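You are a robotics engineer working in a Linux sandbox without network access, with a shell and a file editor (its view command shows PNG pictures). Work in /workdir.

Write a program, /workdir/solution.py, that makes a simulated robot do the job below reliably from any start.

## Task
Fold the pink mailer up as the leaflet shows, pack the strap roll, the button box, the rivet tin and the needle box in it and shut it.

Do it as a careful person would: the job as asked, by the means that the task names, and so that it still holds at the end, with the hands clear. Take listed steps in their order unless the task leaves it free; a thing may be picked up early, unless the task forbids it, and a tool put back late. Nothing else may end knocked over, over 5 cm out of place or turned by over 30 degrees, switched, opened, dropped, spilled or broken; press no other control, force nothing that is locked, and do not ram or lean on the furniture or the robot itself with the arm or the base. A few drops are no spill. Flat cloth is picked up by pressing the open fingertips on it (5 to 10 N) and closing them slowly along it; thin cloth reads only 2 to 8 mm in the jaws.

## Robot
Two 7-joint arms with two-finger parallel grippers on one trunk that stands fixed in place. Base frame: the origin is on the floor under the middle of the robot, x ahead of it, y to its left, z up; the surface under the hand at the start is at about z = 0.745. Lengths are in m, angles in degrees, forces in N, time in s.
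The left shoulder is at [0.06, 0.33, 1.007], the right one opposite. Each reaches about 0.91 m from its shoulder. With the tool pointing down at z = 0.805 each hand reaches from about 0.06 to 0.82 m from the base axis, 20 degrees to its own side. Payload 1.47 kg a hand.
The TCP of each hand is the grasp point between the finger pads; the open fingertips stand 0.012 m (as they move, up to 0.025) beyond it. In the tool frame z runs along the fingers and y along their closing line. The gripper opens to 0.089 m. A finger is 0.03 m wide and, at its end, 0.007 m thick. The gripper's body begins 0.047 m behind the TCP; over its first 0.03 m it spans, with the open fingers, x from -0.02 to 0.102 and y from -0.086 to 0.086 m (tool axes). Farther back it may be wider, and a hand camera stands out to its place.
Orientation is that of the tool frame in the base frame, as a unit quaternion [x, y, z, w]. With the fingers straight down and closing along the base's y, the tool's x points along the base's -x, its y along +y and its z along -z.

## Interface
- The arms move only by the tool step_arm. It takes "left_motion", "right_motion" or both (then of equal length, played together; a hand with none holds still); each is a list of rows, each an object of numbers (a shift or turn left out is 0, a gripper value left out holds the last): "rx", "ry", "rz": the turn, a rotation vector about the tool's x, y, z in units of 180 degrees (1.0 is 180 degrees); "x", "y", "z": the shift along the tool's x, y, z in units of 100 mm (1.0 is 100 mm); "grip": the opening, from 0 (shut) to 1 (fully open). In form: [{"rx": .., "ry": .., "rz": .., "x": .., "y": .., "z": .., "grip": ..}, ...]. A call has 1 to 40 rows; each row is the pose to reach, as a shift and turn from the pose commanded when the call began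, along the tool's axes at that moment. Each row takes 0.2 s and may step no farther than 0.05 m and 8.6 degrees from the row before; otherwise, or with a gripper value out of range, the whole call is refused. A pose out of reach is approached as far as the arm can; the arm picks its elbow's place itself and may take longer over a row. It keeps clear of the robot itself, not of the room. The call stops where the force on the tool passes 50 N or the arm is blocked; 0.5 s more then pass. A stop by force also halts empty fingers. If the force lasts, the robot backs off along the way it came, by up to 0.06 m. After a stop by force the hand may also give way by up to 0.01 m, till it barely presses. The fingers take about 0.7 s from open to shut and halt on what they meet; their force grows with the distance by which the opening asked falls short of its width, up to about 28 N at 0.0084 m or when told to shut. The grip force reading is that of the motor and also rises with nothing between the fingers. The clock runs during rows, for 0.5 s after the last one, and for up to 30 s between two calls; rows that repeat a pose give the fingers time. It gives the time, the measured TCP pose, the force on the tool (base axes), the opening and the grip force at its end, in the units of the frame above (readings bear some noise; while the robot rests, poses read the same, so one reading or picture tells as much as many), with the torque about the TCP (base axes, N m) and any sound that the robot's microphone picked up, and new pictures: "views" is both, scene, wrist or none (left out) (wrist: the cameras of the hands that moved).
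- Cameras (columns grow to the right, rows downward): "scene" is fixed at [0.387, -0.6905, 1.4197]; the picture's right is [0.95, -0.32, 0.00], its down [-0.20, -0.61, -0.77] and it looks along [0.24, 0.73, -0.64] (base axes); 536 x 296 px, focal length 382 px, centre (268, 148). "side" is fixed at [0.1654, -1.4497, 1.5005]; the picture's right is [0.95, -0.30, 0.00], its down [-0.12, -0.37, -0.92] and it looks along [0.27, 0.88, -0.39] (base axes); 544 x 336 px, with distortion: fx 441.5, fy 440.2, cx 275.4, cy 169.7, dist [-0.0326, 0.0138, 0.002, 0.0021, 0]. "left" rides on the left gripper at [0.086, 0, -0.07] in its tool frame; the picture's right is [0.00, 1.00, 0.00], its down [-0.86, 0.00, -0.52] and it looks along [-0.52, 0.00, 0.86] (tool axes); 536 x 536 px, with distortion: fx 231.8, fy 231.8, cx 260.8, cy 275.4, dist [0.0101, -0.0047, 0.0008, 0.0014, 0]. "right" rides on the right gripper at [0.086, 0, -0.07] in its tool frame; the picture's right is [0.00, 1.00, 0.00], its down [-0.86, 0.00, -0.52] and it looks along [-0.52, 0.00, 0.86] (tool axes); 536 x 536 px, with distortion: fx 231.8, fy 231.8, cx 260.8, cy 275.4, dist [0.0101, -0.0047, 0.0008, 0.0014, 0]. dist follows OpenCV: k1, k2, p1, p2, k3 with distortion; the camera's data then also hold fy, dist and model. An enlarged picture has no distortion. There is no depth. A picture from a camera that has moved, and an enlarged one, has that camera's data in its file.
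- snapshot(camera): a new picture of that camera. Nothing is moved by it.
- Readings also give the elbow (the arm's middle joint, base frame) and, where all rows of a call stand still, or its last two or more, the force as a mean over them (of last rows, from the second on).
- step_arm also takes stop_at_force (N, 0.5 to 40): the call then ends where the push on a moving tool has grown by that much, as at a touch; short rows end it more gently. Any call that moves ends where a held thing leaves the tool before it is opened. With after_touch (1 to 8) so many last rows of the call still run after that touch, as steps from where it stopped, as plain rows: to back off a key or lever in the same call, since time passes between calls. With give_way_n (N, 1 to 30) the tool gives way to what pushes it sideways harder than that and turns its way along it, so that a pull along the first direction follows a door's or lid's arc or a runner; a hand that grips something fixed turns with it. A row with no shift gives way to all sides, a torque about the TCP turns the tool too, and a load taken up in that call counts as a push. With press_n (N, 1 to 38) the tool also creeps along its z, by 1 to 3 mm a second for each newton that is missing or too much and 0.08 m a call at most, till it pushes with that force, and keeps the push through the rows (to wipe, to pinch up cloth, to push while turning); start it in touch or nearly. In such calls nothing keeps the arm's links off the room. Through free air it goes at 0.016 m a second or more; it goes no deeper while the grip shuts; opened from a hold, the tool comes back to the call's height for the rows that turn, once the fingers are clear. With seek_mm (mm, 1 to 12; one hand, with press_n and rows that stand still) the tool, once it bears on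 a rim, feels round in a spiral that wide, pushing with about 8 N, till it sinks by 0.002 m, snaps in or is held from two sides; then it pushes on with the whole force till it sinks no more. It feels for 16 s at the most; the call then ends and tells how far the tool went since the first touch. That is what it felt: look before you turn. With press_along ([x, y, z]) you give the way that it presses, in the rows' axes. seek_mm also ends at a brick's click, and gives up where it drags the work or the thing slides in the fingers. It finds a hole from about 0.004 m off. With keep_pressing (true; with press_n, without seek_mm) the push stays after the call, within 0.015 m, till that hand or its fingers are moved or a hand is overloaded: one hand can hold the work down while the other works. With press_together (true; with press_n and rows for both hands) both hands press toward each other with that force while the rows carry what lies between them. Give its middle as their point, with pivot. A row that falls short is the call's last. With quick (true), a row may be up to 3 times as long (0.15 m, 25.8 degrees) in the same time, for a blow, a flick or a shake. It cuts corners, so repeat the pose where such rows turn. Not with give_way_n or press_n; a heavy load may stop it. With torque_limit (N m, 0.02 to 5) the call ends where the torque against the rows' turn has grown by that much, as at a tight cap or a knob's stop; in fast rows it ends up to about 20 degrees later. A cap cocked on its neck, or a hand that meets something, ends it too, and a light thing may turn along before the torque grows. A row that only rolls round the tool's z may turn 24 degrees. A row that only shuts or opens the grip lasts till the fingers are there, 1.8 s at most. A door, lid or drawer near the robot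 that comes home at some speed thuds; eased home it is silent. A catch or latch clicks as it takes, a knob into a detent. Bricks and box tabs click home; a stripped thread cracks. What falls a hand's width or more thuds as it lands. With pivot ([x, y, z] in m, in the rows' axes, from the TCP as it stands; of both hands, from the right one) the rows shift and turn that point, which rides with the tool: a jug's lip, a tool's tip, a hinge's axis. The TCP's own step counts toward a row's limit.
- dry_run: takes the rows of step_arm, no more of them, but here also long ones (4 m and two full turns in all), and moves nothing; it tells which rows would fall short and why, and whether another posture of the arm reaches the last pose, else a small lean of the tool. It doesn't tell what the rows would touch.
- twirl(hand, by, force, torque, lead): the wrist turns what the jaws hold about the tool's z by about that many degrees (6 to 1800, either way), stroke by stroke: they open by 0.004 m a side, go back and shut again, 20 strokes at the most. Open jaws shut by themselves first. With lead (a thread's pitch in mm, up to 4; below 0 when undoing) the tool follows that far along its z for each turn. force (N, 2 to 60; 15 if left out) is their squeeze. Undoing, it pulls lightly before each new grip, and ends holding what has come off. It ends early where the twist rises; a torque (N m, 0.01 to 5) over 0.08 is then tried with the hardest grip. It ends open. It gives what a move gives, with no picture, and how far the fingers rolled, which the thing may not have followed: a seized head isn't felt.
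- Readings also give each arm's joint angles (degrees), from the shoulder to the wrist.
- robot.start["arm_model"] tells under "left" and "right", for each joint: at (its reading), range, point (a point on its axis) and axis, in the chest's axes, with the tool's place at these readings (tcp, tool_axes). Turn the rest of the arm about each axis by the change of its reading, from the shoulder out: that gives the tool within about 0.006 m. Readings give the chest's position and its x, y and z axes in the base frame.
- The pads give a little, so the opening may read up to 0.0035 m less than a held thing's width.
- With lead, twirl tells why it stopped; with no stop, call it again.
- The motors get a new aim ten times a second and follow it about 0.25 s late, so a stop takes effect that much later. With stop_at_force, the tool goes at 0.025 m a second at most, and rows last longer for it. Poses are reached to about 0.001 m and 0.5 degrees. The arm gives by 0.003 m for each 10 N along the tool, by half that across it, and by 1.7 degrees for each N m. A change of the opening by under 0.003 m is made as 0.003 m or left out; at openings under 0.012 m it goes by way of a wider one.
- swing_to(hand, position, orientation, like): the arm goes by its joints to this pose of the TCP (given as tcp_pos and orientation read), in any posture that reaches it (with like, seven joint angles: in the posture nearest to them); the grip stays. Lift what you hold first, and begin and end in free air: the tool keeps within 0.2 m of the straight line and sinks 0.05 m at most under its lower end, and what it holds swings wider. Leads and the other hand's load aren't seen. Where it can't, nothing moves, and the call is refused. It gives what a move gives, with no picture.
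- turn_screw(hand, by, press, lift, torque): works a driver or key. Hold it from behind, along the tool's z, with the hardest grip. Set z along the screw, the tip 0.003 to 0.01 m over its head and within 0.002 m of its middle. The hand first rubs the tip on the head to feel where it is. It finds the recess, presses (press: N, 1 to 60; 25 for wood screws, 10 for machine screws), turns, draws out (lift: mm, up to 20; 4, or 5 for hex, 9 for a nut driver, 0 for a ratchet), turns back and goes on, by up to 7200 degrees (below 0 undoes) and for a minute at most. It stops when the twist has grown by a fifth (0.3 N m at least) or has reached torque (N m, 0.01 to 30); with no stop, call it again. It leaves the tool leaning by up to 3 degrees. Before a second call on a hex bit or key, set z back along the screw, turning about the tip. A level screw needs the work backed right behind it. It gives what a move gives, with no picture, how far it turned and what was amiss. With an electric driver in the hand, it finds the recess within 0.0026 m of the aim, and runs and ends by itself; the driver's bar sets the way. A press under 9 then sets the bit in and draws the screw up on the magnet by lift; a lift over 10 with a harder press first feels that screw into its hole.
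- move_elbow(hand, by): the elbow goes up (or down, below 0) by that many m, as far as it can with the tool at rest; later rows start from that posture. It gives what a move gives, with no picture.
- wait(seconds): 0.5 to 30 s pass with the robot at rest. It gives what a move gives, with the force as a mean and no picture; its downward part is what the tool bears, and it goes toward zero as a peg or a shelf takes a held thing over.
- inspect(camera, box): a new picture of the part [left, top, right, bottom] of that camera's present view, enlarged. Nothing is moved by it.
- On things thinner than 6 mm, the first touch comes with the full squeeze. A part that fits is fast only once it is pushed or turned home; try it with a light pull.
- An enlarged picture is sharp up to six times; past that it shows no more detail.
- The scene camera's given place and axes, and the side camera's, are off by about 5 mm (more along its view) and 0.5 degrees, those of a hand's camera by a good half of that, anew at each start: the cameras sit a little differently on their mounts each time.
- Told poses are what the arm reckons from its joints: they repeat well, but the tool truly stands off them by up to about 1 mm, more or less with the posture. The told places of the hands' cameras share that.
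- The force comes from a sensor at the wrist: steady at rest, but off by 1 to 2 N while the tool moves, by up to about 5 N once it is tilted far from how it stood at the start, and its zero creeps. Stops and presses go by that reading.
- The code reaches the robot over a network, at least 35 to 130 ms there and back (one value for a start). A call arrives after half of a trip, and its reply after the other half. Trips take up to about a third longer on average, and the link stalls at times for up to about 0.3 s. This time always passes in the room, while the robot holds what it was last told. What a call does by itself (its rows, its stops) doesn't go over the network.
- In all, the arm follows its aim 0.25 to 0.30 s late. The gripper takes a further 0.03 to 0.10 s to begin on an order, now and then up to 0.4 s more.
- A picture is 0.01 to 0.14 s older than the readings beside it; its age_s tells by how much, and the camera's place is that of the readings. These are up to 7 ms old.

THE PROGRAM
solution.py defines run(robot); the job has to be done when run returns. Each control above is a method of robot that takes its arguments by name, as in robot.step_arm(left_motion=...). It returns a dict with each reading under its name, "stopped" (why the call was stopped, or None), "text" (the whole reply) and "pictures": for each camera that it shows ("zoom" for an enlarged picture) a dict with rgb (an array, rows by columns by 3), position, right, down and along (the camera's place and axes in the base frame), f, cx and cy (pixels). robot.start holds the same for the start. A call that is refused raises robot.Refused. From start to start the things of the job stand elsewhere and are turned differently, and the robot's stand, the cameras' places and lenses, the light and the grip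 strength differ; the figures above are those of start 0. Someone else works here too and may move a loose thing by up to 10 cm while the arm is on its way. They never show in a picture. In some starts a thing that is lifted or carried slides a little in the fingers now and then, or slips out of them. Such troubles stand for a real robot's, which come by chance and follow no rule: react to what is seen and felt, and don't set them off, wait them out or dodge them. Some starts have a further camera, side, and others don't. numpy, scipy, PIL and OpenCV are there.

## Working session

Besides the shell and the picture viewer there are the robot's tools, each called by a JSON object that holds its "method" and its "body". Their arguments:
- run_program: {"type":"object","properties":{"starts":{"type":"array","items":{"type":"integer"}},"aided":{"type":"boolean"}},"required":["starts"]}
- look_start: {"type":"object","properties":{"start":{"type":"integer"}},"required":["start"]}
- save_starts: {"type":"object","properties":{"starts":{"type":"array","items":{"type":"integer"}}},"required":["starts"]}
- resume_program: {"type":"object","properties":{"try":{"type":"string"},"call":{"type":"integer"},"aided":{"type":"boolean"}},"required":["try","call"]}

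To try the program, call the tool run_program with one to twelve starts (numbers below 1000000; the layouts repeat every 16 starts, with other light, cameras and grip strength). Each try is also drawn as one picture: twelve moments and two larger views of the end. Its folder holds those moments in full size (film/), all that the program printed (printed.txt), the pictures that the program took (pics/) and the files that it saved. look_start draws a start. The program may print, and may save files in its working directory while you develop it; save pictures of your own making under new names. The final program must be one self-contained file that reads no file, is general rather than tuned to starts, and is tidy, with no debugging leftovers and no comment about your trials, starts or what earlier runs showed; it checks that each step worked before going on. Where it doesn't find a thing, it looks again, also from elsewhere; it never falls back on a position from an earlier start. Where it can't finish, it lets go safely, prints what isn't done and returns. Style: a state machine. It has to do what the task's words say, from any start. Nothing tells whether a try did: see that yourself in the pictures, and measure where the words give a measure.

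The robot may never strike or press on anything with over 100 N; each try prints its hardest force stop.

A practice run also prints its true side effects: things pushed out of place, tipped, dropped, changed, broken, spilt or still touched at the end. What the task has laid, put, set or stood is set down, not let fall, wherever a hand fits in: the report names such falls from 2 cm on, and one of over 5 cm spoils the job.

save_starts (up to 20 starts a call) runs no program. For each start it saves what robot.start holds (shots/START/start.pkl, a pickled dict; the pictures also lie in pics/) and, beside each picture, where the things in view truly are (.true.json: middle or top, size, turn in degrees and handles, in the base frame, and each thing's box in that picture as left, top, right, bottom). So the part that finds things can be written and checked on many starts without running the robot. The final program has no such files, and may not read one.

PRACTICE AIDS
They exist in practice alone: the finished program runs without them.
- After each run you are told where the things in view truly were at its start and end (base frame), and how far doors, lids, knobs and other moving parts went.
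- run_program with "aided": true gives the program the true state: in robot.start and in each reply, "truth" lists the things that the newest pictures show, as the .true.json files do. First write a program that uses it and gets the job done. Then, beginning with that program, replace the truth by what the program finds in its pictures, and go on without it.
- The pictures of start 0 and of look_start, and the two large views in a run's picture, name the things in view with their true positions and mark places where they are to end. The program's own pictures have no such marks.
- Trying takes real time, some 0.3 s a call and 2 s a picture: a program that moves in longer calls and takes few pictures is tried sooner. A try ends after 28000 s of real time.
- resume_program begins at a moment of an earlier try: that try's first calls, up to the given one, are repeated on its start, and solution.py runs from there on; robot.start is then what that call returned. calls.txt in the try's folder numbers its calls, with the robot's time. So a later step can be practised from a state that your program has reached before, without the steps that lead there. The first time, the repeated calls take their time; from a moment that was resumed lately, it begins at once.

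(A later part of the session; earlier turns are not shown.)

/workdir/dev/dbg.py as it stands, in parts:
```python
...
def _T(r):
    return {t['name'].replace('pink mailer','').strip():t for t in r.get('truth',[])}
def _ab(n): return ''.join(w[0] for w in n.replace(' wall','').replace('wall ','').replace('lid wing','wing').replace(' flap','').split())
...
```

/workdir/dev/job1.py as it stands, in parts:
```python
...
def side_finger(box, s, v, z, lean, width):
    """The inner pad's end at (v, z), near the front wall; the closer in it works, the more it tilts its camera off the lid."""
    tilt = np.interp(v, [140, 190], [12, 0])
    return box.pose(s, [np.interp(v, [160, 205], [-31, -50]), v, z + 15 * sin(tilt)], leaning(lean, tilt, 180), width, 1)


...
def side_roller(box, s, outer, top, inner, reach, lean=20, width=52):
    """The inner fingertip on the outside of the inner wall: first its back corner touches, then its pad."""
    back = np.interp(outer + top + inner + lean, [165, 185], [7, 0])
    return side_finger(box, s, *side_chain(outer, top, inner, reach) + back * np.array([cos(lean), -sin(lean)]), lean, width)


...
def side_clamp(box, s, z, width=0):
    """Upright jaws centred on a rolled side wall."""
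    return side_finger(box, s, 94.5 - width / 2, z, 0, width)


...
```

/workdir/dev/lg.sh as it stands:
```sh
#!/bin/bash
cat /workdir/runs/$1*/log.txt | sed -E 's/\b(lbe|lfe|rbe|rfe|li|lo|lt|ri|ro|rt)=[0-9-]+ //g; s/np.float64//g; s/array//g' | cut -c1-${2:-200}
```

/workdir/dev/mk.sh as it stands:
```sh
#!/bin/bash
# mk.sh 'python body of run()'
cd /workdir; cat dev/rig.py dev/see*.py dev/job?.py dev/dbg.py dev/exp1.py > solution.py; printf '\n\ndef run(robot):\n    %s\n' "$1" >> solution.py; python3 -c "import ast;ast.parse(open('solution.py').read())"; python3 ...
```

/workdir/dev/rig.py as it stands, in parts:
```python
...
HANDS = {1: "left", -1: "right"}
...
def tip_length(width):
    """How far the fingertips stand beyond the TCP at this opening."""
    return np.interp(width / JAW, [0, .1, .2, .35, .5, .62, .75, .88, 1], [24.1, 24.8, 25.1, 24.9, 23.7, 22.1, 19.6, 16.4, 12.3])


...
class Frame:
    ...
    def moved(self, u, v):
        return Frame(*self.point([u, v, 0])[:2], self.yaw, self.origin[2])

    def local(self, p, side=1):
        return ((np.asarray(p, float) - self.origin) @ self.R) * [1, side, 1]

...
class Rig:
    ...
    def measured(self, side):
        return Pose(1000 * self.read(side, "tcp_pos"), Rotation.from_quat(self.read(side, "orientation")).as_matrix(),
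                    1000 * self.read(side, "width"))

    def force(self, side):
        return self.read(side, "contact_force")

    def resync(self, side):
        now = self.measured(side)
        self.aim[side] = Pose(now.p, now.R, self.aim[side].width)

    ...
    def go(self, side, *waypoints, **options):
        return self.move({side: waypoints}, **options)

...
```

{"method": "resume_program", "body": {"try": "061_start31", "call": 138, "aided": true}}

```text
start 31: the program ran to its end; ended at 267 s after 13 calls; force stops 0; side effects: order box front is still touched; order box right side is still touched; order box right inner is still touched; picture: runs/067_start31/film.png
truly, at the start (base frame, m): pink mailer middle [0.553, 0.03, 0.746], turned -82.0 degrees; strap roll middle [0.673, 0.367, 0.76], turned -111.0 degrees; pink mailer inside top [0.557, 0.031, 0.748], turned -82.0 degrees; button box middle [0.591, 0.404, 0.759], turned -116.0 degrees; rivet tin middle [0.658, -0.337, 0.759], turned -89.0 degrees; needle box middle [0.568, -0.335, 0.758], turned -94.0 degrees; pink mailer left inner wall middle [0.524, 0.227, 0.746], turned to 0.0 degrees (shut 90.0, open 0.0); pink mailer left wall top middle [0.529, 0.193, 0.746], turned to 0.0 degrees (shut 90.0, open 0.0); pink mailer left outer wall middle [0.534, 0.159, 0.746], turned to 0.0 degrees (shut 90.0, open 0.0); pink mailer left front ear middle [0.444, 0.138, 0.746], turned to -0.0 degrees (shut 90.0, open 0.0); pink mailer left back ear middle [0.626, 0.164, 0.746], turned to 0.0 degrees (shut 90.0, open 0.0); trim tray middle [0.632, 0.385, 0.75], turned -114.0 degrees; pink mailer front wall middle [0.461, 0.016, 0.746], turned to 0.0 degrees (shut 90.0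, open 0.0); pink mailer left lid wing middle [0.72, 0.166, 0.746], turned to 0.0 degrees (shut 90.0, open 0.0); pink mailer back wall middle [0.645, 0.043, 0.746], turned to -0.0 degrees (shut 90.0, open 0.0); pink mailer lid middle [0.735, 0.057, 0.746], turned to -0.0 degrees (shut 90.0, open 0.0)
truly, at the end (base frame, m): pink mailer middle [0.492, 0.005, 0.746], turned -85.0 degrees; strap roll middle [0.673, 0.367, 0.76], turned -111.0 degrees; pink mailer inside top [0.496, 0.005, 0.748], turned -85.0 degrees; button box middle [0.591, 0.404, 0.759], turned -116.0 degrees; rivet tin middle [0.658, -0.337, 0.759], turned -89.0 degrees; needle box middle [0.568, -0.335, 0.758], turned -94.0 degrees; pink mailer right front ear middle [0.465, -0.093, 0.778], turned to 90.0 degrees (shut 90.0, open 0.0); pink mailer right inner wall middle [0.5, -0.086, 0.78], turned to 107.5 degrees (shut 90.0, open 0.0); pink mailer right outer wall middle [0.5, -0.093, 0.778], turned to 90.4 degrees (shut 90.0, open 0.0); pink mailer right wall top middle [0.5, -0.089, 0.811], turned to 72.7 degrees (shut 90.0, open 0.0); pink mailer left front ear middle [0.449, 0.097, 0.778], turned to 89.4 degrees (shut 90.0, open 0.0); pink mailer front wall middle [0.429, -0.001, 0.778], turned to 87.8 degrees (shut 90.0, open 0.0); pink mailer right back ear middle [0.538, -0.086, 0.78], turned to 90.0 degrees (shut 90.0, open 0.0); pink mailer left outer wall middle [0.481, 0.126, 0.768], turned to 42.4 degrees (shut 90.0, open 0.0); pink mailer left back ear middle [0.521, 0.104, 0.78], turned to 86.3 degrees (shut 90.0, open 0.0); pink mailer left wall top middle [0.479, 0.152, 0.791], turned to 1.3 degrees (shut 90.0, open 0.0)
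truly, parts that move: pink mailer left inner wall turns from 90 (shut) to 0 (open) degrees: 0 at the start, 0 to 0 on the way, 0 at the end; pink mailer left wall top turns from 90 (shut) to 0 (open) degrees: 0 at the start, 0 to 1.3 on the way, 1.3 at the end; pink mailer left outer wall turns from 90 (shut) to 0 (open) degrees: 0 at the start, 0 to 42.5 on the way, 42.4 at the end; pink mailer left front ear turns from 90 (shut) to 0 (open) degrees: -0 at the start, -0 to 89.4 on the way, 89.4 at the end; pink mailer left back ear turns from 90 (shut) to 0 (open) degrees: 0 at the start, 0 to 86.3 on the way, 86.3 at the end; pink mailer front wall turns from 90 (shut) to 0 (open) degrees: 0 at the start, 0 to 87.8 on the way, 87.8 at the end; pink mailer left lid wing turns from 90 (shut) to 0 (open) degrees: 0 at the start, 0 to 0 on the way, 0 at the end; pink mailer back wall turns from 90 (shut) to 0 (open) degrees: -0 at the start, -0 to -0 on the way, -0 at the end
r z25.6 w31.9 g0 [ 0.5 -0.1  2. ] [('inn', 79.4), ('out', 90.3), ('wal', 72.1)] 
sq z16.1 w9.3 g23 [ 1.2 -0.5  3.1] [('inn', 111.0), ('out', 90.1), ('wal', 69.0)] 
lean z16.1 w11.3 g23 [-0.4 -2.9  4. ] [('inn', 110.2), ('out', 90.4), ('wal', 69.8)] 
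9 z15.6 w11.6 g23 [-3.2 -4.3 11.6] [('inn', 109.5), ('out', 90.4), ('wal', 70.5)] 
5 z15.5 w11.6 g22 [-5.9 -6.2 18.6] [('inn', 109.1), ('out', 90.4), ('wal', 71.0)] 
1 z15.2 w11.9 g22 [-9.3 -8.2 26.7] [('inn', 108.5), ('out', 90.4), ('wal', 71.6)] 
-3 z12.2 w11.6 g22 [-8.5 -7.5 28.3] [('inn', 107.5), ('out', 90.4), ('wal', 72.7)]
```

```bash
cd /workdir; for n in 31 1 30 22 29 12 2 26 16 8; do echo "-- $n"; grep -E "righted|rolled" runs/061_start$n/log.txt | head -2 | cut -c1-190; done
```

```text
-- 31
249 righted | b=87 f=88 lbe=86 lfe=89 lo=43 rfe=90 Z b=32 lbe=32 li=70 ri=68 | 492 3 747 y5 t0 | L -0.4 -0.4 0.0 R 0.1 0.0 -0.6 
259 rolled | f=88 lbe=86 lfe=89 lo=42 rbe=90 rfe=90 ri=79 ro=90 rt=72 | 492 3 747 y5 t0 | L 0.0 -0.9 -0.9 R 0.5 -0.1 2.0 
-- 1
274 righted | b=87 f=88 lbe=86 lfe=90 lo=42 rfe=88 Z b=32 lbe=32 li=68 ri=66 | 457 12 747 y4 t0 | L 0.4 0.0 3.0 R 0.0 -0.1 0.2 
284 rolled | f=88 lbe=86 lfe=90 lo=42 rbe=90 rfe=90 ri=72 ro=90 rt=82 | 457 12 746 y4 t0 | L 0.0 0.1 3.9 R -0.3 0.9 1.8 
-- 30
245 righted | b=85 f=88 lfe=92 rbe=86 rfe=93 ro=42 Z b=32 li=68 rbe=32 ri=68 | 492 67 747 y-5 t0 | L -0.4 1.1 -1.1 R -0.6 0.0 3.9 
257 rolled | f=88 lbe=89 lfe=91 li=69 lo=88 lt=82 rbe=86 rfe=93 ro=42 | 492 67 746 y-5 t0 | L 0.1 0.7 2.2 R -1.2 -0.8 2.1 
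-- 22
247 righted | b=87 f=88 lbe=86 lfe=90 lo=42 rfe=91 Z b=32 lbe=32 li=68 ri=68 | 489 -135 747 y4 t0 | L 0.4 -1.0 3.0 R 0.8 -0.3 -0.5 
259 rolled | f=88 lbe=86 lfe=90 lo=42 rbe=90 rfe=91 ri=62 ro=90 rt=89 | 488 -136 746 y4 t0 | L -1.1 0.7 4.3 R -0.2 0.8 2.0 
-- 29
257 righted | b=86 f=88 lbe=86 lfe=91 lo=42 rfe=92 Z b=32 lbe=32 li=68 ri=68 | 483 -70 747 y6 t0 | L -0.9 1.9 4.6 R 0.2 0.3 0.4 
269 rolled | f=88 lbe=86 lfe=91 lo=42 rbe=90 rfe=92 ri=62 ro=90 rt=89 | 483 -70 746 y6 t0 | L -0.1 1.7 2.9 R 0.2 -1.2 3.2 
-- 12
244 righted | b=87 f=88 lfe=92 rbe=85 rfe=94 ro=42 Z b=32 li=68 rbe=32 ri=68 | 493 85 747 y-3 t0 | L 0.5 -0.4 0.0 R 0.2 1.2 2.8 
256 rolled | f=88 lbe=90 lfe=92 li=58 lo=90 lt=93 rbe=85 rfe=94 ro=42 | 493 86 746 y-3 t0 | L 0.2 -0.8 2.3 R -0.2 -0.7 2.6 
-- 2
332 righted | b=87 f=88 lbe=84 lfe=92 lo=42 rfe=89 Z b=32 lbe=32 li=68 ri=68 | 488 33 747 y6 t0 | L -0.9 0.9 4.2 R 1.2 0.7 -0.3 
344 rolled | b=85 f=88 lbe=84 lfe=92 lo=42 rbe=90 rfe=90 ri=58 ro=90 rt=93 | 488 33 746 y6 t0 | L -0.6 0.7 3.1 R -0.7 2.0 2.0 
-- 26
378 righted | b=87 f=88 lbe=84 lfe=92 lo=42 rfe=88 Z b=32 lbe=32 li=68 ri=68 | 461 9 747 y6 t0 | L -0.7 1.0 4.0 R -0.6 0.2 0.8 
389 rolled | f=88 lbe=84 lfe=92 lo=42 rbe=90 rfe=90 ri=55 ro=90 rt=95 | 461 9 746 y6 t0 | L 0.0 0.1 2.1 R -1.2 1.3 3.1 
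-- 16
252 righted | b=87 f=88 lfe=90 rbe=84 rfe=93 ro=42 Z b=32 li=70 rbe=32 ri=68 | 486 70 747 y-6 t0 | L 0.3 0.2 -0.3 R -0.6 1.0 3.7 
264 rolled | f=88 lbe=90 lfe=90 li=54 lo=90 lt=99 rbe=84 rfe=93 ro=42 | 486 69 747 y-6 t0 | L 0.5 -1.2 1.7 R -0.8 0.8 4.0 
-- 8
236 righted | b=87 f=88 lbe=85 lfe=92 lo=42 rfe=90 Z b=32 lbe=32 li=68 ri=70 | 493 -24 747 y4 t0 | L 0.7 -0.7 1.3 R -1.6 0.8 0.3 
248 rolled | f=88 lbe=84 lfe=92 lo=42 rbe=90 rfe=90 ri=50 ro=90 rt=98 | 493 -24 746 y4 t0 | L 0.0 0.8 1.5 R -1.2 -1.4 3.8 
```

```bash
cd /workdir; sed -n 128,150p runs/061_start31/calls.txt | cut -c1-150; grep -n "SEEN" runs/061_start31/log.txt | sed -n '14,20p' | cut -c1-260
```

```text
128 238.2 s snapshot
129 238.3 s snapshot
130 241.7 s step_arm
131 241.8 s snapshot
132 243.4 s step_arm
133 244.8 s step_arm
134 249.0 s step_arm
135 250.3 s step_arm
136 251.3 s step_arm
137 255.1 s step_arm
138 259.0 s step_arm
139 261.0 s step_arm
140 263.2 s step_arm
141 267.2 s step_arm
142 268.0 s step_arm
143 270.1 s step_arm
144 270.2 s snapshot
145 270.2 s snapshot
146 270.3 s snapshot
147 271.6 s step_arm
148 272.4 s step_arm
149 274.5 s step_arm
150 277.6 s swing_to
28:141 SEEN 487.5 3.5 y5.6 b=83 f=87 lbe=-8 lfe=-1 rbe=5 rfe=-1 mis 0.00 | b=83 f=88 lbe=-11 | 488 4 746 y6 t0 | L -0.4 -0.6 0.4 R 0.3 0.0 -0.1 
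30:163 SEEN 487.8 3.7 y5.4 b=79 f=88 lbe=-15 lfe=-1 rbe=85 rfe=92 mis 0.00 | b=73 f=88 lbe=-11 rfe=90 | 488 4 747 y6 t0 | L 0.2 -0.9 0.8 R -0.2 0.2 -0.1 
31:170 SEEN 487.4 2.4 y5.0 b=73 f=76 lbe=-11 lfe=-0 rbe=85 rfe=92 mis 0.00 | f=77 rbe=82 rfe=90 | 487 2 746 y5 t0 | L 0.1 -0.2 -0.1 R 0.0 -0.1 -0.1 
32:175 SEEN 488.8 3.1 y4.7 b=74 f=87 lbe=-11 lfe=1 rbe=85 rfe=92 mis 0.00 | b=74 f=88 rbe=82 rfe=90 | 488 2 747 y5 t0 | L -0.1 -0.5 0.0 R -0.6 0.6 3.5 
34:196 SEEN 486.9 2.3 y4.4 b=74 f=86 lbe=86 lfe=91 rbe=87 rfe=92 mis 0.01 | b=69 f=88 lfe=90 rbe=82 rfe=90 | 488 2 746 y5 t0 | L -0.3 0.0 0.0 R 0.1 1.1 2.2 
36:199 SEEN 487.7 1.9 y4.5 b=71 f=87 lbe=87 lfe=91 rbe=87 rfe=92 mis 0.00 | b=69 f=88 lfe=90 rbe=82 rfe=90 | 488 2 747 y5 t0 | L -0.1 -0.6 0.2 R 0.6 0.9 1.9 
40:212 SEEN 490.7 3.1 y3.8 b=71 f=86 lbe=85 lfe=91 lo=45 rbe=86 rfe=92 mis 0.00 | b=70 f=87 lfe=90 lo=43 rbe=82 rfe=90 | 492 3 747 y4 t0 | L 0.1 -0.4 0.1 R -0.4 -1.5 11.8 
```

```bash
cd /workdir; cat > dev/exp1.py <<'EOF'


def _log(job, tag):
    rig, s, box = job.rig, job.worker, job.box
    job.robot.snapshot(camera="right")
    t=_T(job.rig.reply); m=rig.measured(s)
    print(tag,'z%.1f w%.1f'%(box.local(m.p+m.R[:,2]*tip_length(m.width))[2],m.width),(rig.force(s)@box.R).round(1),' '.join('%s=%.1f'%(_ab(n),x['now']) for n,x in sorted(t.items()) if 'now' in x and (n.startswith(HANDS[s]) or n=='back wall') and 'wing' not in n),'CLICK'*bool(rig.clicks))


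def exp_roll(job, bends, Z0=13, lean=-5, zend=-4, dv=-1.5):
    rig, s = job.rig, job.worker
    rig.resync(s); rig.aim[s].width = 52
    job.model.update(x=X0, y=Y0, yaw=YAW0)
    box = job.box.moved(0, dv * s)
    _log(job, 'up')
    for bend in bends:
        rig.go(s, side_roller(box, s, 90, *bend), step=8); _log(job, bend)
    box = job.box
    def clamp(z, width=0, lean=0):
        return side_finger(box, s, 94.5 - width / 2, z, lean, width)
    rig.go(s, *[side_finger(box, s, 99.5 - width, Z0, 0, width) for width in (26, 22, 18, 14)], *[clamp(Z0)] * 3); _log(job, 'sq')
    for z in range(Z0-8,zend,-4):
        rig.go(s, clamp(z, 0, lean), step=1.5); _log(job, z)
        if rig.clicks or rig.force(s)[2]>41: break
EOF
grep "SEEN" runs/061_start31/log.txt | grep -E "^24[0-9]" | cut -c1-200
```

```text
242 SEEN 490.5 3.4 y4.7 b=73 f=87 lbe=82 lfe=91 lo=45 rbe=83 rfe=91 ro=44 mis 0.00 | b=72 f=88 lbe=86 lfe=89 lo=43 rfe=90 ro=43 | 491 3 747 y5 t0 | L -0.5 -0.8 0.0 R 0.4 0.3 0.1 
```

```bash
cd /workdir; dev/mk.sh "globals().update(X0=490.5,Y0=3.4,YAW0=4.7); exp_roll(make(robot,$(cat /tmp/init31.txt)), ((16, 12, 34), (28, 12, 28), (42, 12, 22), (56, 12, 18), (70, 14, 18), (84, 16, 18), (100, 18, 18), (104, 22, 18), (96, 34, 24, 18, 52), (92, 44, 32, 14, 46), (90, 54, 40, 8, 40), (90, 64, 47, 2, 32)))"
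```

```text
(no output)
```

{"method": "resume_program", "body": {"try": "061_start31", "call": 137, "aided": true}}

```text
start 31: the program ran to its end; ended at 272 s after 33 calls; force stops 0; side effects: order box front is still touched; order box right side is still touched; order box right inner is still touched; picture: runs/068_start31/film.png
truly, at the start (base frame, m): pink mailer middle [0.553, 0.03, 0.746], turned -82.0 degrees; strap roll middle [0.673, 0.367, 0.76], turned -111.0 degrees; pink mailer inside top [0.557, 0.031, 0.748], turned -82.0 degrees; button box middle [0.591, 0.404, 0.759], turned -116.0 degrees; rivet tin middle [0.658, -0.337, 0.759], turned -89.0 degrees; needle box middle [0.568, -0.335, 0.758], turned -94.0 degrees; pink mailer left inner wall middle [0.524, 0.227, 0.746], turned to 0.0 degrees (shut 90.0, open 0.0); pink mailer left wall top middle [0.529, 0.193, 0.746], turned to 0.0 degrees (shut 90.0, open 0.0); pink mailer left outer wall middle [0.534, 0.159, 0.746], turned to 0.0 degrees (shut 90.0, open 0.0); pink mailer left front ear middle [0.444, 0.138, 0.746], turned to -0.0 degrees (shut 90.0, open 0.0); pink mailer left back ear middle [0.626, 0.164, 0.746], turned to 0.0 degrees (shut 90.0, open 0.0); trim tray middle [0.632, 0.385, 0.75], turned -114.0 degrees; pink mailer front wall middle [0.461, 0.016, 0.746], turned to 0.0 degrees (shut 90.0, open 0.0); pink mailer left lid wing middle [0.72, 0.166, 0.746], turned to 0.0 degrees (shut 90.0, open 0.0); pink mailer back wall middle [0.645, 0.043, 0.746], turned to -0.0 degrees (shut 90.0, open 0.0); pink mailer lid middle [0.735, 0.057, 0.746], turned to -0.0 degrees (shut 90.0, open 0.0)
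truly, at the end (base frame, m): pink mailer middle [0.492, 0.004, 0.746], turned -85.0 degrees; strap roll middle [0.673, 0.367, 0.76], turned -111.0 degrees; pink mailer inside top [0.496, 0.004, 0.748], turned -85.0 degrees; button box middle [0.591, 0.404, 0.759], turned -116.0 degrees; rivet tin middle [0.658, -0.337, 0.759], turned -89.0 degrees; needle box middle [0.568, -0.335, 0.758], turned -94.0 degrees; pink mailer right front ear middle [0.465, -0.093, 0.778], turned to 93.2 degrees (shut 90.0, open 0.0); pink mailer right inner wall middle [0.5, -0.078, 0.78], turned to 73.0 degrees (shut 90.0, open 0.0); pink mailer right outer wall middle [0.501, -0.094, 0.778], turned to 90.5 degrees (shut 90.0, open 0.0); pink mailer right wall top middle [0.501, -0.09, 0.809], turned to 89.3 degrees (shut 90.0, open 0.0); pink mailer left front ear middle [0.448, 0.095, 0.778], turned to 89.4 degrees (shut 90.0, open 0.0); pink mailer front wall middle [0.429, -0.002, 0.778], turned to 87.5 degrees (shut 90.0, open 0.0); pink mailer right back ear middle [0.537, -0.087, 0.779], turned to 91.8 degrees (shut 90.0, open 0.0); pink mailer left outer wall middle [0.481, 0.125, 0.768], turned to 42.5 degrees (shut 90.0, open 0.0); pink mailer left back ear middle [0.519, 0.103, 0.779], turned to 86.3 degrees (shut 90.0, open 0.0); pink mailer left wall top middle [0.478, 0.15, 0.792], turned to 1.2 degrees (shut 90.0, open 0.0)
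truly, parts that move: pink mailer left inner wall turns from 90 (shut) to 0 (open) degrees: 0 at the start, 0 to 1.4 on the way, 1.3 at the end; pink mailer left wall top turns from 90 (shut) to 0 (open) degrees: 0 at the start, 0 to 1.6 on the way, 1.2 at the end; pink mailer left outer wall turns from 90 (shut) to 0 (open) degrees: 0 at the start, 0 to 43.3 on the way, 42.5 at the end; pink mailer left front ear turns from 90 (shut) to 0 (open) degrees: -0 at the start, -0 to 165.4 on the way, 89.4 at the end; pink mailer left back ear turns from 90 (shut) to 0 (open) degrees: 0 at the start, -10.8 to 160.1 on the way, 86.3 at the end; pink mailer front wall turns from 90 (shut) to 0 (open) degrees: 0 at the start, 0 to 134 on the way, 87.5 at the end; pink mailer left lid wing turns from 90 (shut) to 0 (open) degrees: 0 at the start, 0 to 0.1 on the way, 0.1 at the end; pink mailer back wall turns from 90 (shut) to 0 (open) degrees: -0 at the start, -0.2 to 146.2 on the way, 84.7 at the end
up z97.8 w51.9 [ 0.6 -1.7 -0.2] rfe=90.3 ri=7.9 ro=90.4 rt=9.3 
(16, 12, 34) z95.4 w52.5 [ 0.8 -1.8  1.5] rbe=90.1 rfe=90.3 ri=11.0 ro=90.4 rt=13.2 
(28, 12, 28) z87.3 w52.8 [ 1.3 -1.6  3.2] rbe=90.2 rfe=90.3 ri=12.8 ro=90.4 rt=20.4 
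(42, 12, 22) z77.9 w52.8 [-0.5 -1.9  3.8] rbe=90.2 rfe=90.3 ri=12.8 ro=90.4 rt=35.4 
(56, 12, 18) z72.2 w52.5 [ 1.2 -1.6  3. ] rbe=90.2 rfe=90.3 ri=12.2 ro=90.4 rt=50.9 
(70, 14, 18) z67.2 w52.8 [ 1.6 -1.4  3.5] rbe=90.1 rfe=90.3 ri=12.4 ro=90.4 rt=62.3 
(84, 16, 18) z61.4 w53.1 [-0.2 -0.6  5.8] rbe=89.9 rfe=90.3 ri=19.0 ro=90.4 rt=70.7 
(100, 18, 18) z53.9 w53.1 [-0.6 -0.8  5.5] rbe=90.0 rfe=90.3 ri=31.3 ro=90.4 rt=78.2 
(104, 22, 18) z51.3 w52.8 [ 0.5 -0.5  4.7] rbe=89.9 rfe=90.3 ri=29.8 ro=90.3 rt=84.6 
(96, 34, 24, 18, 52) z47.0 w52.8 [1.1 0.3 3.5] rbe=89.9 rfe=90.3 ri=30.0 ro=90.3 rt=89.7 
(92, 44, 32, 14, 46) z41.8 w46.4 [1.  0.6 2.8] rbe=89.9 rfe=90.3 ri=34.3 ro=90.3 rt=92.6 
(90, 54, 40, 8, 40) z34.4 w40.9 [-0.1  1.7  2.1] rbe=89.8 rfe=90.3 ri=41.3 ro=90.2 rt=96.1 
(90, 64, 47, 2, 32) z26.9 w31.9 [1.1 0.8 1.9] rbe=89.8 rfe=90.3 ri=51.2 ro=90.2 rt=98.1 
sq z23.2 w23.5 [-2.6  5.1 14.9] rbe=89.4 rfe=89.5 ri=65.1 ro=89.1 rt=96.5 
5 z22.3 w25.5 [-9.8  0.9 28.3] rbe=91.5 rfe=92.8 ri=71.4 ro=90.5 rt=90.5 
1 z21.6 w26.1 [-12.4  -1.3  35.9] rbe=91.8 rfe=93.1 ri=72.2 ro=90.5 rt=89.9 
-3 z18.7 w26.4 [-10.2  -1.3  37. ] rbe=91.8 rfe=93.2 ri=73.0 ro=90.5 rt=89.3
```

```bash
cd /workdir; cat >> dev/exp1.py <<'EOF'


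def exp_roll2(job, step=2.5, lean=-5, zend=-4, dv=-1.5):
    rig, s = job.rig, job.worker
    rig.resync(s); rig.aim[s].width = 52
    job.model.update(x=X0, y=Y0, yaw=YAW0)
    box = job.box.moved(0, dv * s)
    bends = ((16, 12, 34), (28, 12, 28), (42, 12, 22), (56, 12, 18), (70, 14, 18), (84, 16, 18), (100, 18, 18), (104, 22, 18), (96, 34, 24, 18, 52), (92, 44, 32, 14, 46), (90, 54, 40, 8, 40), (90, 64, 47, 2, 32))
    rig.go(s, *[side_roller(box, s, 90, *bend) for bend in bends], step=step); _log(job, 'rolled')
    box = job.box
    def clamp(z, width=0, lean=0):
        return side_finger(box, s, 94.5 - width / 2, z, lean, width)
    for squeezes in range(4):
        if squeezes:
            rig.go(s, *[side_finger(box, s, 75, z, 0, 28) for z in (8, 8, 15)]); _log(job, 'lift')
        rig.go(s, *[side_finger(box, s, 99.5 - width, 15, 0, width) for width in (26, 22, 18, 14)], *[side_clamp(box, s, 15)] * 3); _log(job, 'sq')
        if not 13 < rig.measured(s).width < 30:
            break
    for z in range(5,zend,-4):
        rig.go(s, clamp(z, 0, lean), step=1.5); _log(job, z)
        if rig.clicks or rig.force(s)[2]>41: break
EOF
dev/mk.sh "globals().update(X0=490.5,Y0=3.4,YAW0=4.7); exp_roll2(make(robot,$(cat /tmp/init31.txt)))"
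```

```text
(no output)
```

{"method": "resume_program", "body": {"try": "061_start31", "call": 137, "aided": true}}

```text
start 31: the program ran to its end; ended at 270 s after 9 calls; force stops 0; side effects: order box front is still touched; order box right side is still touched; order box right inner is still touched; picture: runs/069_start31/film.png
truly, at the start (base frame, m): pink mailer middle [0.553, 0.03, 0.746], turned -82.0 degrees; strap roll middle [0.673, 0.367, 0.76], turned -111.0 degrees; pink mailer inside top [0.557, 0.031, 0.748], turned -82.0 degrees; button box middle [0.591, 0.404, 0.759], turned -116.0 degrees; rivet tin middle [0.658, -0.337, 0.759], turned -89.0 degrees; needle box middle [0.568, -0.335, 0.758], turned -94.0 degrees; pink mailer left inner wall middle [0.524, 0.227, 0.746], turned to 0.0 degrees (shut 90.0, open 0.0); pink mailer left wall top middle [0.529, 0.193, 0.746], turned to 0.0 degrees (shut 90.0, open 0.0); pink mailer left outer wall middle [0.534, 0.159, 0.746], turned to 0.0 degrees (shut 90.0, open 0.0); pink mailer left front ear middle [0.444, 0.138, 0.746], turned to -0.0 degrees (shut 90.0, open 0.0); pink mailer left back ear middle [0.626, 0.164, 0.746], turned to 0.0 degrees (shut 90.0, open 0.0); trim tray middle [0.632, 0.385, 0.75], turned -114.0 degrees; pink mailer front wall middle [0.461, 0.016, 0.746], turned to 0.0 degrees (shut 90.0, open 0.0); pink mailer left lid wing middle [0.72, 0.166, 0.746], turned to 0.0 degrees (shut 90.0, open 0.0); pink mailer back wall middle [0.645, 0.043, 0.746], turned to -0.0 degrees (shut 90.0, open 0.0); pink mailer lid middle [0.735, 0.057, 0.746], turned to -0.0 degrees (shut 90.0, open 0.0)
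truly, at the end (base frame, m): pink mailer middle [0.493, 0.005, 0.746], turned -85.0 degrees; strap roll middle [0.673, 0.367, 0.76], turned -111.0 degrees; pink mailer inside top [0.497, 0.005, 0.748], turned -85.0 degrees; button box middle [0.591, 0.404, 0.759], turned -116.0 degrees; rivet tin middle [0.658, -0.337, 0.759], turned -89.0 degrees; needle box middle [0.568, -0.335, 0.758], turned -94.0 degrees; pink mailer right front ear middle [0.467, -0.093, 0.778], turned to 90.0 degrees (shut 90.0, open 0.0); pink mailer right inner wall middle [0.501, -0.087, 0.78], turned to 100.6 degrees (shut 90.0, open 0.0); pink mailer right outer wall middle [0.502, -0.093, 0.778], turned to 90.4 degrees (shut 90.0, open 0.0); pink mailer right wall top middle [0.502, -0.089, 0.81], turned to 79.7 degrees (shut 90.0, open 0.0); pink mailer left front ear middle [0.449, 0.096, 0.778], turned to 89.4 degrees (shut 90.0, open 0.0); pink mailer front wall middle [0.43, -0.001, 0.778], turned to 87.5 degrees (shut 90.0, open 0.0); pink mailer right back ear middle [0.538, -0.086, 0.779], turned to 90.0 degrees (shut 90.0, open 0.0); pink mailer left outer wall middle [0.482, 0.126, 0.768], turned to 42.5 degrees (shut 90.0, open 0.0); pink mailer left back ear middle [0.52, 0.104, 0.779], turned to 86.3 degrees (shut 90.0, open 0.0); pink mailer left wall top middle [0.479, 0.151, 0.792], turned to 1.2 degrees (shut 90.0, open 0.0)
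truly, parts that move: pink mailer left inner wall turns from 90 (shut) to 0 (open) degrees: 0 at the start, 0 to 0 on the way, 0 at the end; pink mailer left wall top turns from 90 (shut) to 0 (open) degrees: 0 at the start, 0 to 1.3 on the way, 1.2 at the end; pink mailer left outer wall turns from 90 (shut) to 0 (open) degrees: 0 at the start, 0 to 42.5 on the way, 42.5 at the end; pink mailer left front ear turns from 90 (shut) to 0 (open) degrees: -0 at the start, -0 to 89.4 on the way, 89.4 at the end; pink mailer left back ear turns from 90 (shut) to 0 (open) degrees: 0 at the start, 0 to 86.3 on the way, 86.3 at the end; pink mailer front wall turns from 90 (shut) to 0 (open) degrees: 0 at the start, 0 to 87.8 on the way, 87.5 at the end; pink mailer left lid wing turns from 90 (shut) to 0 (open) degrees: 0 at the start, 0 to 0 on the way, 0 at the end; pink mailer back wall turns from 90 (shut) to 0 (open) degrees: -0 at the start, -0 to -0 on the way, -0 at the end
rolled z26.3 w32.8 [0.9 0.8 2. ] rbe=89.6 rfe=90.3 ri=52.6 ro=90.0 rt=96.6 
sq z20.0 w9.6 [-0.9  0.5  4.6] rbe=89.6 rfe=89.6 ri=108.7 ro=90.0 rt=71.4 
5 z19.2 w11.6 [-8.  -6.3 24.9] rbe=90.0 rfe=90.0 ri=101.6 ro=90.4 rt=78.7 
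1 z16.8 w11.6 [-8.9 -7.3 27.9] rbe=90.0 rfe=90.0 ri=100.6 ro=90.4 rt=79.7 CLICK
```

```bash
cd /workdir; cat dev/spy2.py; head -20 runs/061_start1/printed.txt | cut -c1-300; dev/lg.sh 061_start1 170 | sed -n 5,22p; python3 dev/spy2.py 061_start1 20 45 lr | cut -c1-220
```

```text
import sys; sys.path.insert(0,'/workdir/dev')
from spy import *
t0,t1=(float(x) for x in sys.argv[2:4]) if len(sys.argv)>3 else (0,1e9); hs=sys.argv[4] if len(sys.argv)>4 else 'lr'
for c in load(sys.argv[1]):
    for i,h in enumerate(K):
        if h[0] in hs and t0<=c['t']<=t1 and (c['k'].get(h+'_motion') or c['k'].get('hand')==h):
            q1=np.radians(c['q'][i]); P=K[h].fk(q1)[2]
            print('%.1f %s %-11s %-10s n=%2d sw %4.0f ey %.0f'%(c['t'],h[0],c['where'][0],c['name'],len(c['k'].get(h+'_motion',[])),swivel(h,q1),1000*abs(P[2:4,1]).max()),np.degrees(q1).round().astype(int).tolist(),np.round(c['f'][i]).astype(int).tolist(),(c['stopped'] or '')[:40])
   SHORT stopped in row 12 (right hand): the force on the tool passed its limit at 50 N (the readings are from after the stop); the commanded pose is now the measured one [array([ 22.,   1.,  20., 151.,   8.,  21., -51.]), array([ 14.,  28.,  24., 124.,  45.,  18., -12.])] [array([-1.9,  1. , -0.5])
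40 front_wall TROUBLE a hand ran into something
493 wings TROUBLE a wing is not folded
The mailer is folded, packed and shut.
9 SEEN 420.3 25.8 y4.9  mis 0.01 |  | 422 30 746 y5 t0 | L 0.0 0.1 0.1 R 0.0 0.0 0.1 
9 mounts [0.5, -0.2, 0.4, 1.1, 1.0, -0.3, -0.5, -0.2, -0.0, -0.2, 3.2, -2.0, -0.1, -0.5] |  | 422 30 746 y5 t0 | L 0.0 0.1 0.1 R 0.0 0.0 0.1 
9 goal [464.          19.84875941 745.        ] 249.0 |  | 422 30 746 y5 t0 | L 0.0 0.1 0.1 R 0.0 0.0 0.1 
== front_wall 9.2
16 doubt [('front', 1, 1)] 61 61 |  | 422 30 746 y5 t0 | L 0.3 0.1 0.6 R 0.1 0.1 0.3 
16 SEEN 420.9 29.2 y4.4 f=1 mis 0.00 |  | 422 30 746 y5 t0 | L 0.3 0.1 0.6 R 0.1 0.1 0.3 
20 level -0.3 |  | 422 30 746 y5 t0 | L -0.6 1.8 4.8 R 0.1 0.1 0.3 
29 edge [ 2.6 -0.2 -1.2][-11.6  -0.1   3.4] |  | 422 30 746 y5 t0 | L -11.6 -1.0 3.4 R 6.5 -0.5 25.5 
36 doubt [('front', 22, 22)] 26 26 | f=22 | 422 30 746 y4 t0 | L 0.0 0.4 0.0 R 7.0 0.7 25.1 
36 SEEN 421.0 30.2 y4.2 f=22 mis 0.00 | f=22 | 422 30 746 y4 t0 | L 0.0 0.4 0.0 R 7.0 0.7 25.1 
40 TROUBLE a hand ran into something | f=49 | 430 31 748 y4 t1 | L -1.9 1.0 -0.5 R 1.5 -0.4 2.9 
== recover 39.6
54 doubt [('front', 48, 25)] 1288 567 |  | 429 31 746 y4 t0 | L 0.0 -0.1 0.2 R 0.1 0.5 0.1 
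54 SEEN 427.9 29.7 y3.9 f=25 mis 0.00 |  | 429 31 746 y4 t0 | L 0.0 -0.1 0.2 R 0.1 0.5 0.1 
== front_wall 54.4
60 SEEN 427.0 31.3 y3.9 f=27 mis 0.00 | f=26 | 429 31 746 y4 t0 | L 0.0 0.2 0.2 R 0.0 0.2 0.2 
63 level -0.6 | f=26 | 429 31 746 y4 t0 | L -1.5 2.4 6.7 R -0.1 0.1 0.0 
78 doubt [('front', 88, 87)] 91 93 | f=88 | 427 31 747 y4 t0 | L -0.6 0.6 3.9 R -0.1 0.2 -0.2 
20.4 l feel_table  step_arm   n= 1 sw    2 ey 309 [30, 8, 16, 148, -13, 22, -28] [-1, 2, 5] 
22.1 r press_floor step_arm   n= 5 sw   10 ey 291 [17, 28, 22, 123, 42, 21, -8] [0, 0, 1] stopped in row 5 (right hand): the force
23.9 r press_floor step_arm   n= 6 sw   10 ey 293 [16, 28, 23, 124, 44, 19, -10] [3, -3, 18] 
24.9 r press_floor step_arm   n= 2 sw   11 ey 294 [15, 28, 24, 124, 44, 19, -11] [5, -1, 22] 
25.7 r press_floor step_arm   n= 1 sw   11 ey 294 [15, 28, 24, 124, 45, 18, -11] [6, 0, 25] 
26.5 r press_floor step_arm   n= 1 sw   11 ey 295 [15, 28, 24, 124, 45, 18, -11] [6, -1, 26] 
28.9 l lift_edge   step_arm   n= 9 sw    3 ey 307 [29, 10, 16, 146, -12, 23, -30] [-12, -1, 3] 
30.4 l lift_edge   step_arm   n= 5 sw    2 ey 311 [29, 8, 16, 147, -12, 24, -30] [-11, -2, 0] 
32.2 l lift_edge   step_arm   n= 6 sw    1 ey 318 [28, 5, 17, 146, -9, 27, -33] [-12, 1, 1] 
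34.5 l lift_edge   step_arm   n= 6 sw    0 ey 328 [26, 1, 17, 146, -1, 29, -41] [-10, -2, 7] 
36.2 l lift_edge   step_arm   n= 3 sw   -4 ey 366 [28, -15, 15, 150, 5, 44, -47] [0, 0, 0] 
39.6 l front_wall  step_arm   n=15 sw    0 ey 328 [22, 1, 20, 151, 8, 21, -51] [-2, 1, 0] stopped in row 12 (right hand): the forc
41.4 l withdraw    step_arm   n= 4 sw   -5 ey 356 [23, -14, 19, 149, 13, 36, -55] [0, 0, 0] 
43.1 l withdraw    step_arm   n= 6 sw    1 ey 360 [10, -36, -1, 152, 0, 64, -77] [0, 0, 0] 
44.8 l withdraw    swing_to   n= 0 sw  -34 ey 213 [-34, -45, 37, 150, 27, 71, -82] [0, 0, 0] 
```

```bash
cd /workdir; cat dev/j6.py; ls runs/061_start1/pics | sed -n 1,40p | tr '\n' ' '
```

```text
import re,sys; sys.path.insert(0,'/workdir/dev')
from fake import *
W={}
for i in map(int,sys.argv[1:]):
    for e in run(i,os.environ.get('U','done')).log:
        k=re.sub(r':\d+','',e['where']) if 0 else e['where']
        if abs(e['q'][5])<float(os.environ.get('M',15)): W.setdefault(k,{}).setdefault('%d%s'%(i,e['h'][0]),[]).append(e['q'][5])
for k,v in W.items(): print('%-36s'%k,' '.join('%s:%.0f..%.0f'%(a,min(b),max(b)) for a,b in v.items()))
000_left.json 000_left.png 000_right.json 000_right.png 000_scene.json 000_scene.png 000_side.json 000_side.png 001_left.json 001_left.png 002_right.json 002_right.png 006_left.json 006_left.png 007_right.json 007_right.png 010_left.json 010_left.png 011_right.json 011_right.png 013_left.json 013_left.png 014_right.json 014_right.png 017_left.json 017_left.png 034_left.json 034_left.png 037_left.json 037_left.png 038_right.json 038_right.png 039_scene.json 039_scene.png 051_left.json 051_left.png 052_right.json 052_right.png 057_left.json 057_left.png 
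```

```bash
cd /workdir; cat dev/mont.py | head -20; python3 dev/mont.py 3 520 runs/061_start1/pics/037_left.png runs/061_start1/pics/038_right.png runs/061_start1/pics/039_scene.png; sed -n 30,40p runs/061_start1/calls.txt
```

```text
import sys,cv2,numpy as np
# mont.py cols width [r] files...
a=sys.argv[1:]; c=int(a[0]); w=int(a[1]); a=a[2:]
rot=a[0]=='r'
if rot:a=a[1:]
ims=[]
for f in a:
    i=cv2.imread(f)
    if rot:i=i[::-1,::-1].copy()
    i=cv2.resize(i,(w,int(i.shape[0]*w/i.shape[1])),interpolation=cv2.INTER_CUBIC if w>i.shape[1] else cv2.INTER_AREA)
    cv2.putText(i,f.split('/')[-1][:-4],(3,14),0,.5,(0,255,255),1); ims.append(i)
rows=[]
for k in range(0,len(ims),c):
    r=ims[k:k+c]; h=max(i.shape[0] for i in r)
    o=np.zeros((h,w*c,3),np.uint8)
    for j,i in enumerate(r):o[:i.shape[0],j*w:(j+1)*w]=i
    rows.append(o)
cv2.imwrite('/tmp/m.png',np.vstack(rows))
30 39.6 s step_arm
31 39.6 s snapshot
32 39.7 s snapshot
33 39.8 s snapshot
34 41.4 s step_arm
35 43.1 s step_arm
36 44.8 s swing_to
37 46.3 s step_arm
38 48.2 s step_arm
39 50.6 s swing_to
40 51.8 s move_elbow
```

View /tmp/m.png

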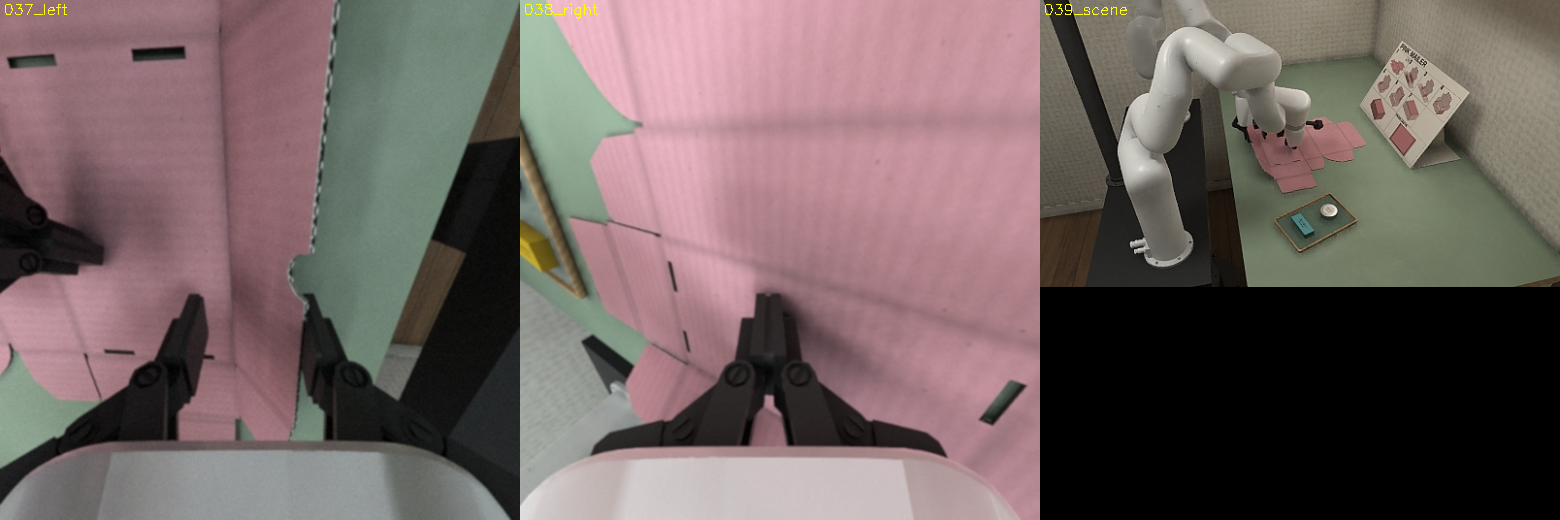

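```bash
cd /workdir; cat dev/clear.py | head -70; cat dev/spy.py; cat dev/fall.sh
```

```text
import sys; sys.path.insert(0,'/workdir/dev'); sys.path.insert(0,'/tmp')
from fake import *
globals().update({k:v for k,v in G.items() if not k.startswith('__')})
from scipy.spatial import cKDTree
def grid(*r,st=4): return np.stack(np.meshgrid(*[np.linspace(a,b,max(2,int(abs(b-a)/st)+1)) for a,b in r]),-1).reshape(-1,len(r))
def tube(a,b,z0,z1,p=2.):
    g=grid((0,360),(z0,z1),st=5); c,s=cos(g[:,0]),sin(g[:,0]); k=(abs(c)**p+abs(s)**p)**(-1/p); return np.column_stack([a*c*k,b*s*k,g[:,1]])
def hand(w):
    t=tip_length(w); P={}
    g=grid((-15,15),(0,1),(0,44),st=3.7); f=np.column_stack([g[:,0],w/2+g[:,1]*(7+g[:,2]/8),t-g[:,2]]); P['f+']=f; P['f-']=f*[1,-1,1]
    g=grid((-12,12),(0,1),(0,1),st=.12); g=g[np.isin(g[:,0],np.unique(g[:,0])[::33])]
    top=min(w/2+50,86); d=t+47
    k=np.column_stack([g[:,0],(w/2+g[:,1]*14)*(1-g[:,2])+g[:,2]*(10+g[:,1]*(top-10)),t-44-g[:,2]*26]); k2=np.column_stack([g[:,0],top+(50-top)*g[:,2],t-70-g[:,2]*20])
    k=np.vstack([k,k2]); P['knuckle']=np.vstack([k,k*[1,-1,1]])
    P['body']=np.vstack([tube(20,50,-47,-60,3),tube(30,55,-60,-75,3),tube(37,55,-75,-130,3)])
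    P['black']=grid((-58,-37),(-20,20),(-117,-80))
    P['cam']=np.vstack([grid((73,105),(-17,17),(-96,-62),st=5),np.linspace([80,0,-90],[37,0,-120],12)])
    P['wrist']=tube(45,45,-130,-260)
    return P
def card(model):
    out={}
    for name,(R,sh) in placements(model).items():
        o=np.array(PANELS[name][3],np.float32); g=grid(*zip(o.min(0),o.max(0)),st=3)
        g=g[[cv2.pointPolygonTest(o,tuple(map(float,p)),False)>=0 for p in g]]; out[name]=lifted(g,1.5)@R.T+sh
    return out
_c={}
def near(pose,model,only=None,skip=(),limit=8):
    key=tuple(sorted(model.items()))
    if key not in _c: _c[key]={n:cKDTree(p) for n,p in card(model).items()}
    res=[]
    for part,pts in hand(pose.width).items():
        W=pose.p+pts@pose.R.T
        if W[:,2].min()-TABLE<(3 if part[0]=='f' else 25): res.append('%s/table %.0f'%(part,W[:,2].min()-TABLE))
        for n,tree in _c[key].items():
            if (only and not any(o in n for o in only)) or any(s in part+'/'+n for s in skip): continue
            d=tree.query(W,distance_upper_bound=limit+2)[0].min()-1.5
            if d<limit: res.append('%s/%s %.0f'%(part,n,d))
    return res
def hands(a,b,limit=12):
    res=[]
    for n,p in hand(a.width).items():
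        t=cKDTree(a.p+p@a.R.T)
        for m,q in hand(b.width).items():
            d=t.query(b.p+q@b.R.T,distance_upper_bound=limit)[0].min()
            if d<limit: res.append('%s|%s %.0f'%(n,m,d))
    return res
k=K['left']
def natural(pose,sw=0):
    p=pose.p/1000; w=p-.24*pose.R[:,2]; az=np.degrees(np.arctan2(w[1]-.33,w[0]-.06)); best=None
    for j5,j7 in((0,-120),(0,0),(70,-120),(-70,0),(70,120)):
        q=np.radians([-az,10,sw,125,j5,45,j7])
        for it in range(40):
            t,r,P,J=jac(k,q); e=np.r_[p-t,.3*cv2.Rodrigues(pose.R@r.T)[0].ravel()]; J[3:]*=.3; J[:,2]=0
            dq=J.T@np.linalg.solve(J@J.T+1e-5*np.eye(6),e); q=q+dq*min(1,.3/abs(dq).max())
            if np.linalg.norm(e)<1e-4: break
        d=(np.degrees(q)+180)%360-180
        if np.linalg.norm(e)<1e-3 and abs(d[0])<100 and 0<d[3]<180 and (best is None or abs(d[4])<abs(best[4])): best=d
        if best is not None and best[5]>0: break
    return best
def joints(f,places=((465,-130),(465,75),(500,0))):
    return ' | '.join('-' if d is None else '%d %d %d %d'%tuple(d[3:]) for d in [natural(f(Frame(x,y,0))) for x,y in places])
B=Frame(480,0,0); M=dict(x=480,y=0,yaw=0)
import sys; sys.path.insert(0,'/workdir/dev')
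from fake import *
def load(run):
    f=open(glob.glob(f'/workdir/runs/{run}*')[0]+'/spy.pkl','rb'); out=[]
    while True:
        try: out.append(pickle.load(f))
        except EOFError: return out
def targets(h,q0,rows):
    p0,R0=K[h].fk(q0)[:2]
    return [(p0+R0@np.array([r['x'],r['y'],r['z']])*.1,R0@Rot.from_rotvec(np.pi*np.array([r['rx'],r['ry'],r['rz']])).as_matrix()) for r in rows]
def swivel(h,q):
    P=K[h].fk(q)[2]; a=P[4]-P[0]; a/=np.linalg.norm(a); e=P[3]-P[0]; side=np.cross([0,0,1],a); side/=np.linalg.norm(side); up=np.cross(a,side)
    return np.degrees(np.arctan2(e@side,e@up))*(1 if h=='left' else -1)
if __name__=='__main__':
  for c in load(sys.argv[1]):
    for i,h in enumerate(K):
        q0,q1=np.radians(c['q0'][i]),np.radians(c['q'][i]); rows=c['k'].get(h+'_motion')
        if c['name']=='step_arm' and rows:
            q=q0
            for p,R in targets(h,q0,rows): q,_=follow(K[h],q,p,R,4)
            if abs(swivel(h,q1)-swivel(h,q0))>4 or abs(swivel(h,q)-swivel(h,q0))>4:
                print('%.0f %s %-12s n=%2d sw %4.0f -> %4.0f (minnorm %4.0f) ey %.0f'%(c['t'],h[0],c['where'][0],len(rows),swivel(h,q0),swivel(h,q1),swivel(h,q),1000*abs(K[h].fk(q1)[2][2:4,1]).max()),np.degrees(q1).round().astype(int).tolist())
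        elif c['k'].get('hand')==h: print('%.0f %s %-12s ELBOW sw %4.0f -> %4.0f'%(c['t'],h[0],c['where'][0],swivel(h,q0),swivel(h,q1)))
#!/bin/bash
export OMP_NUM_THREADS=1 OPENBLAS_NUM_THREADS=1; cd /workdir
python3 dev/fake.py 0 1 2 3 4 5 6 7 > /tmp/fa.txt 2>&1 & python3 dev/fake.py 8 9 10 11 12 13 14 15 > /tmp/fb.txt 2>&1; wait; cat /tmp/fa.txt /tmp/fb.txt | sed "s/'//g"
```

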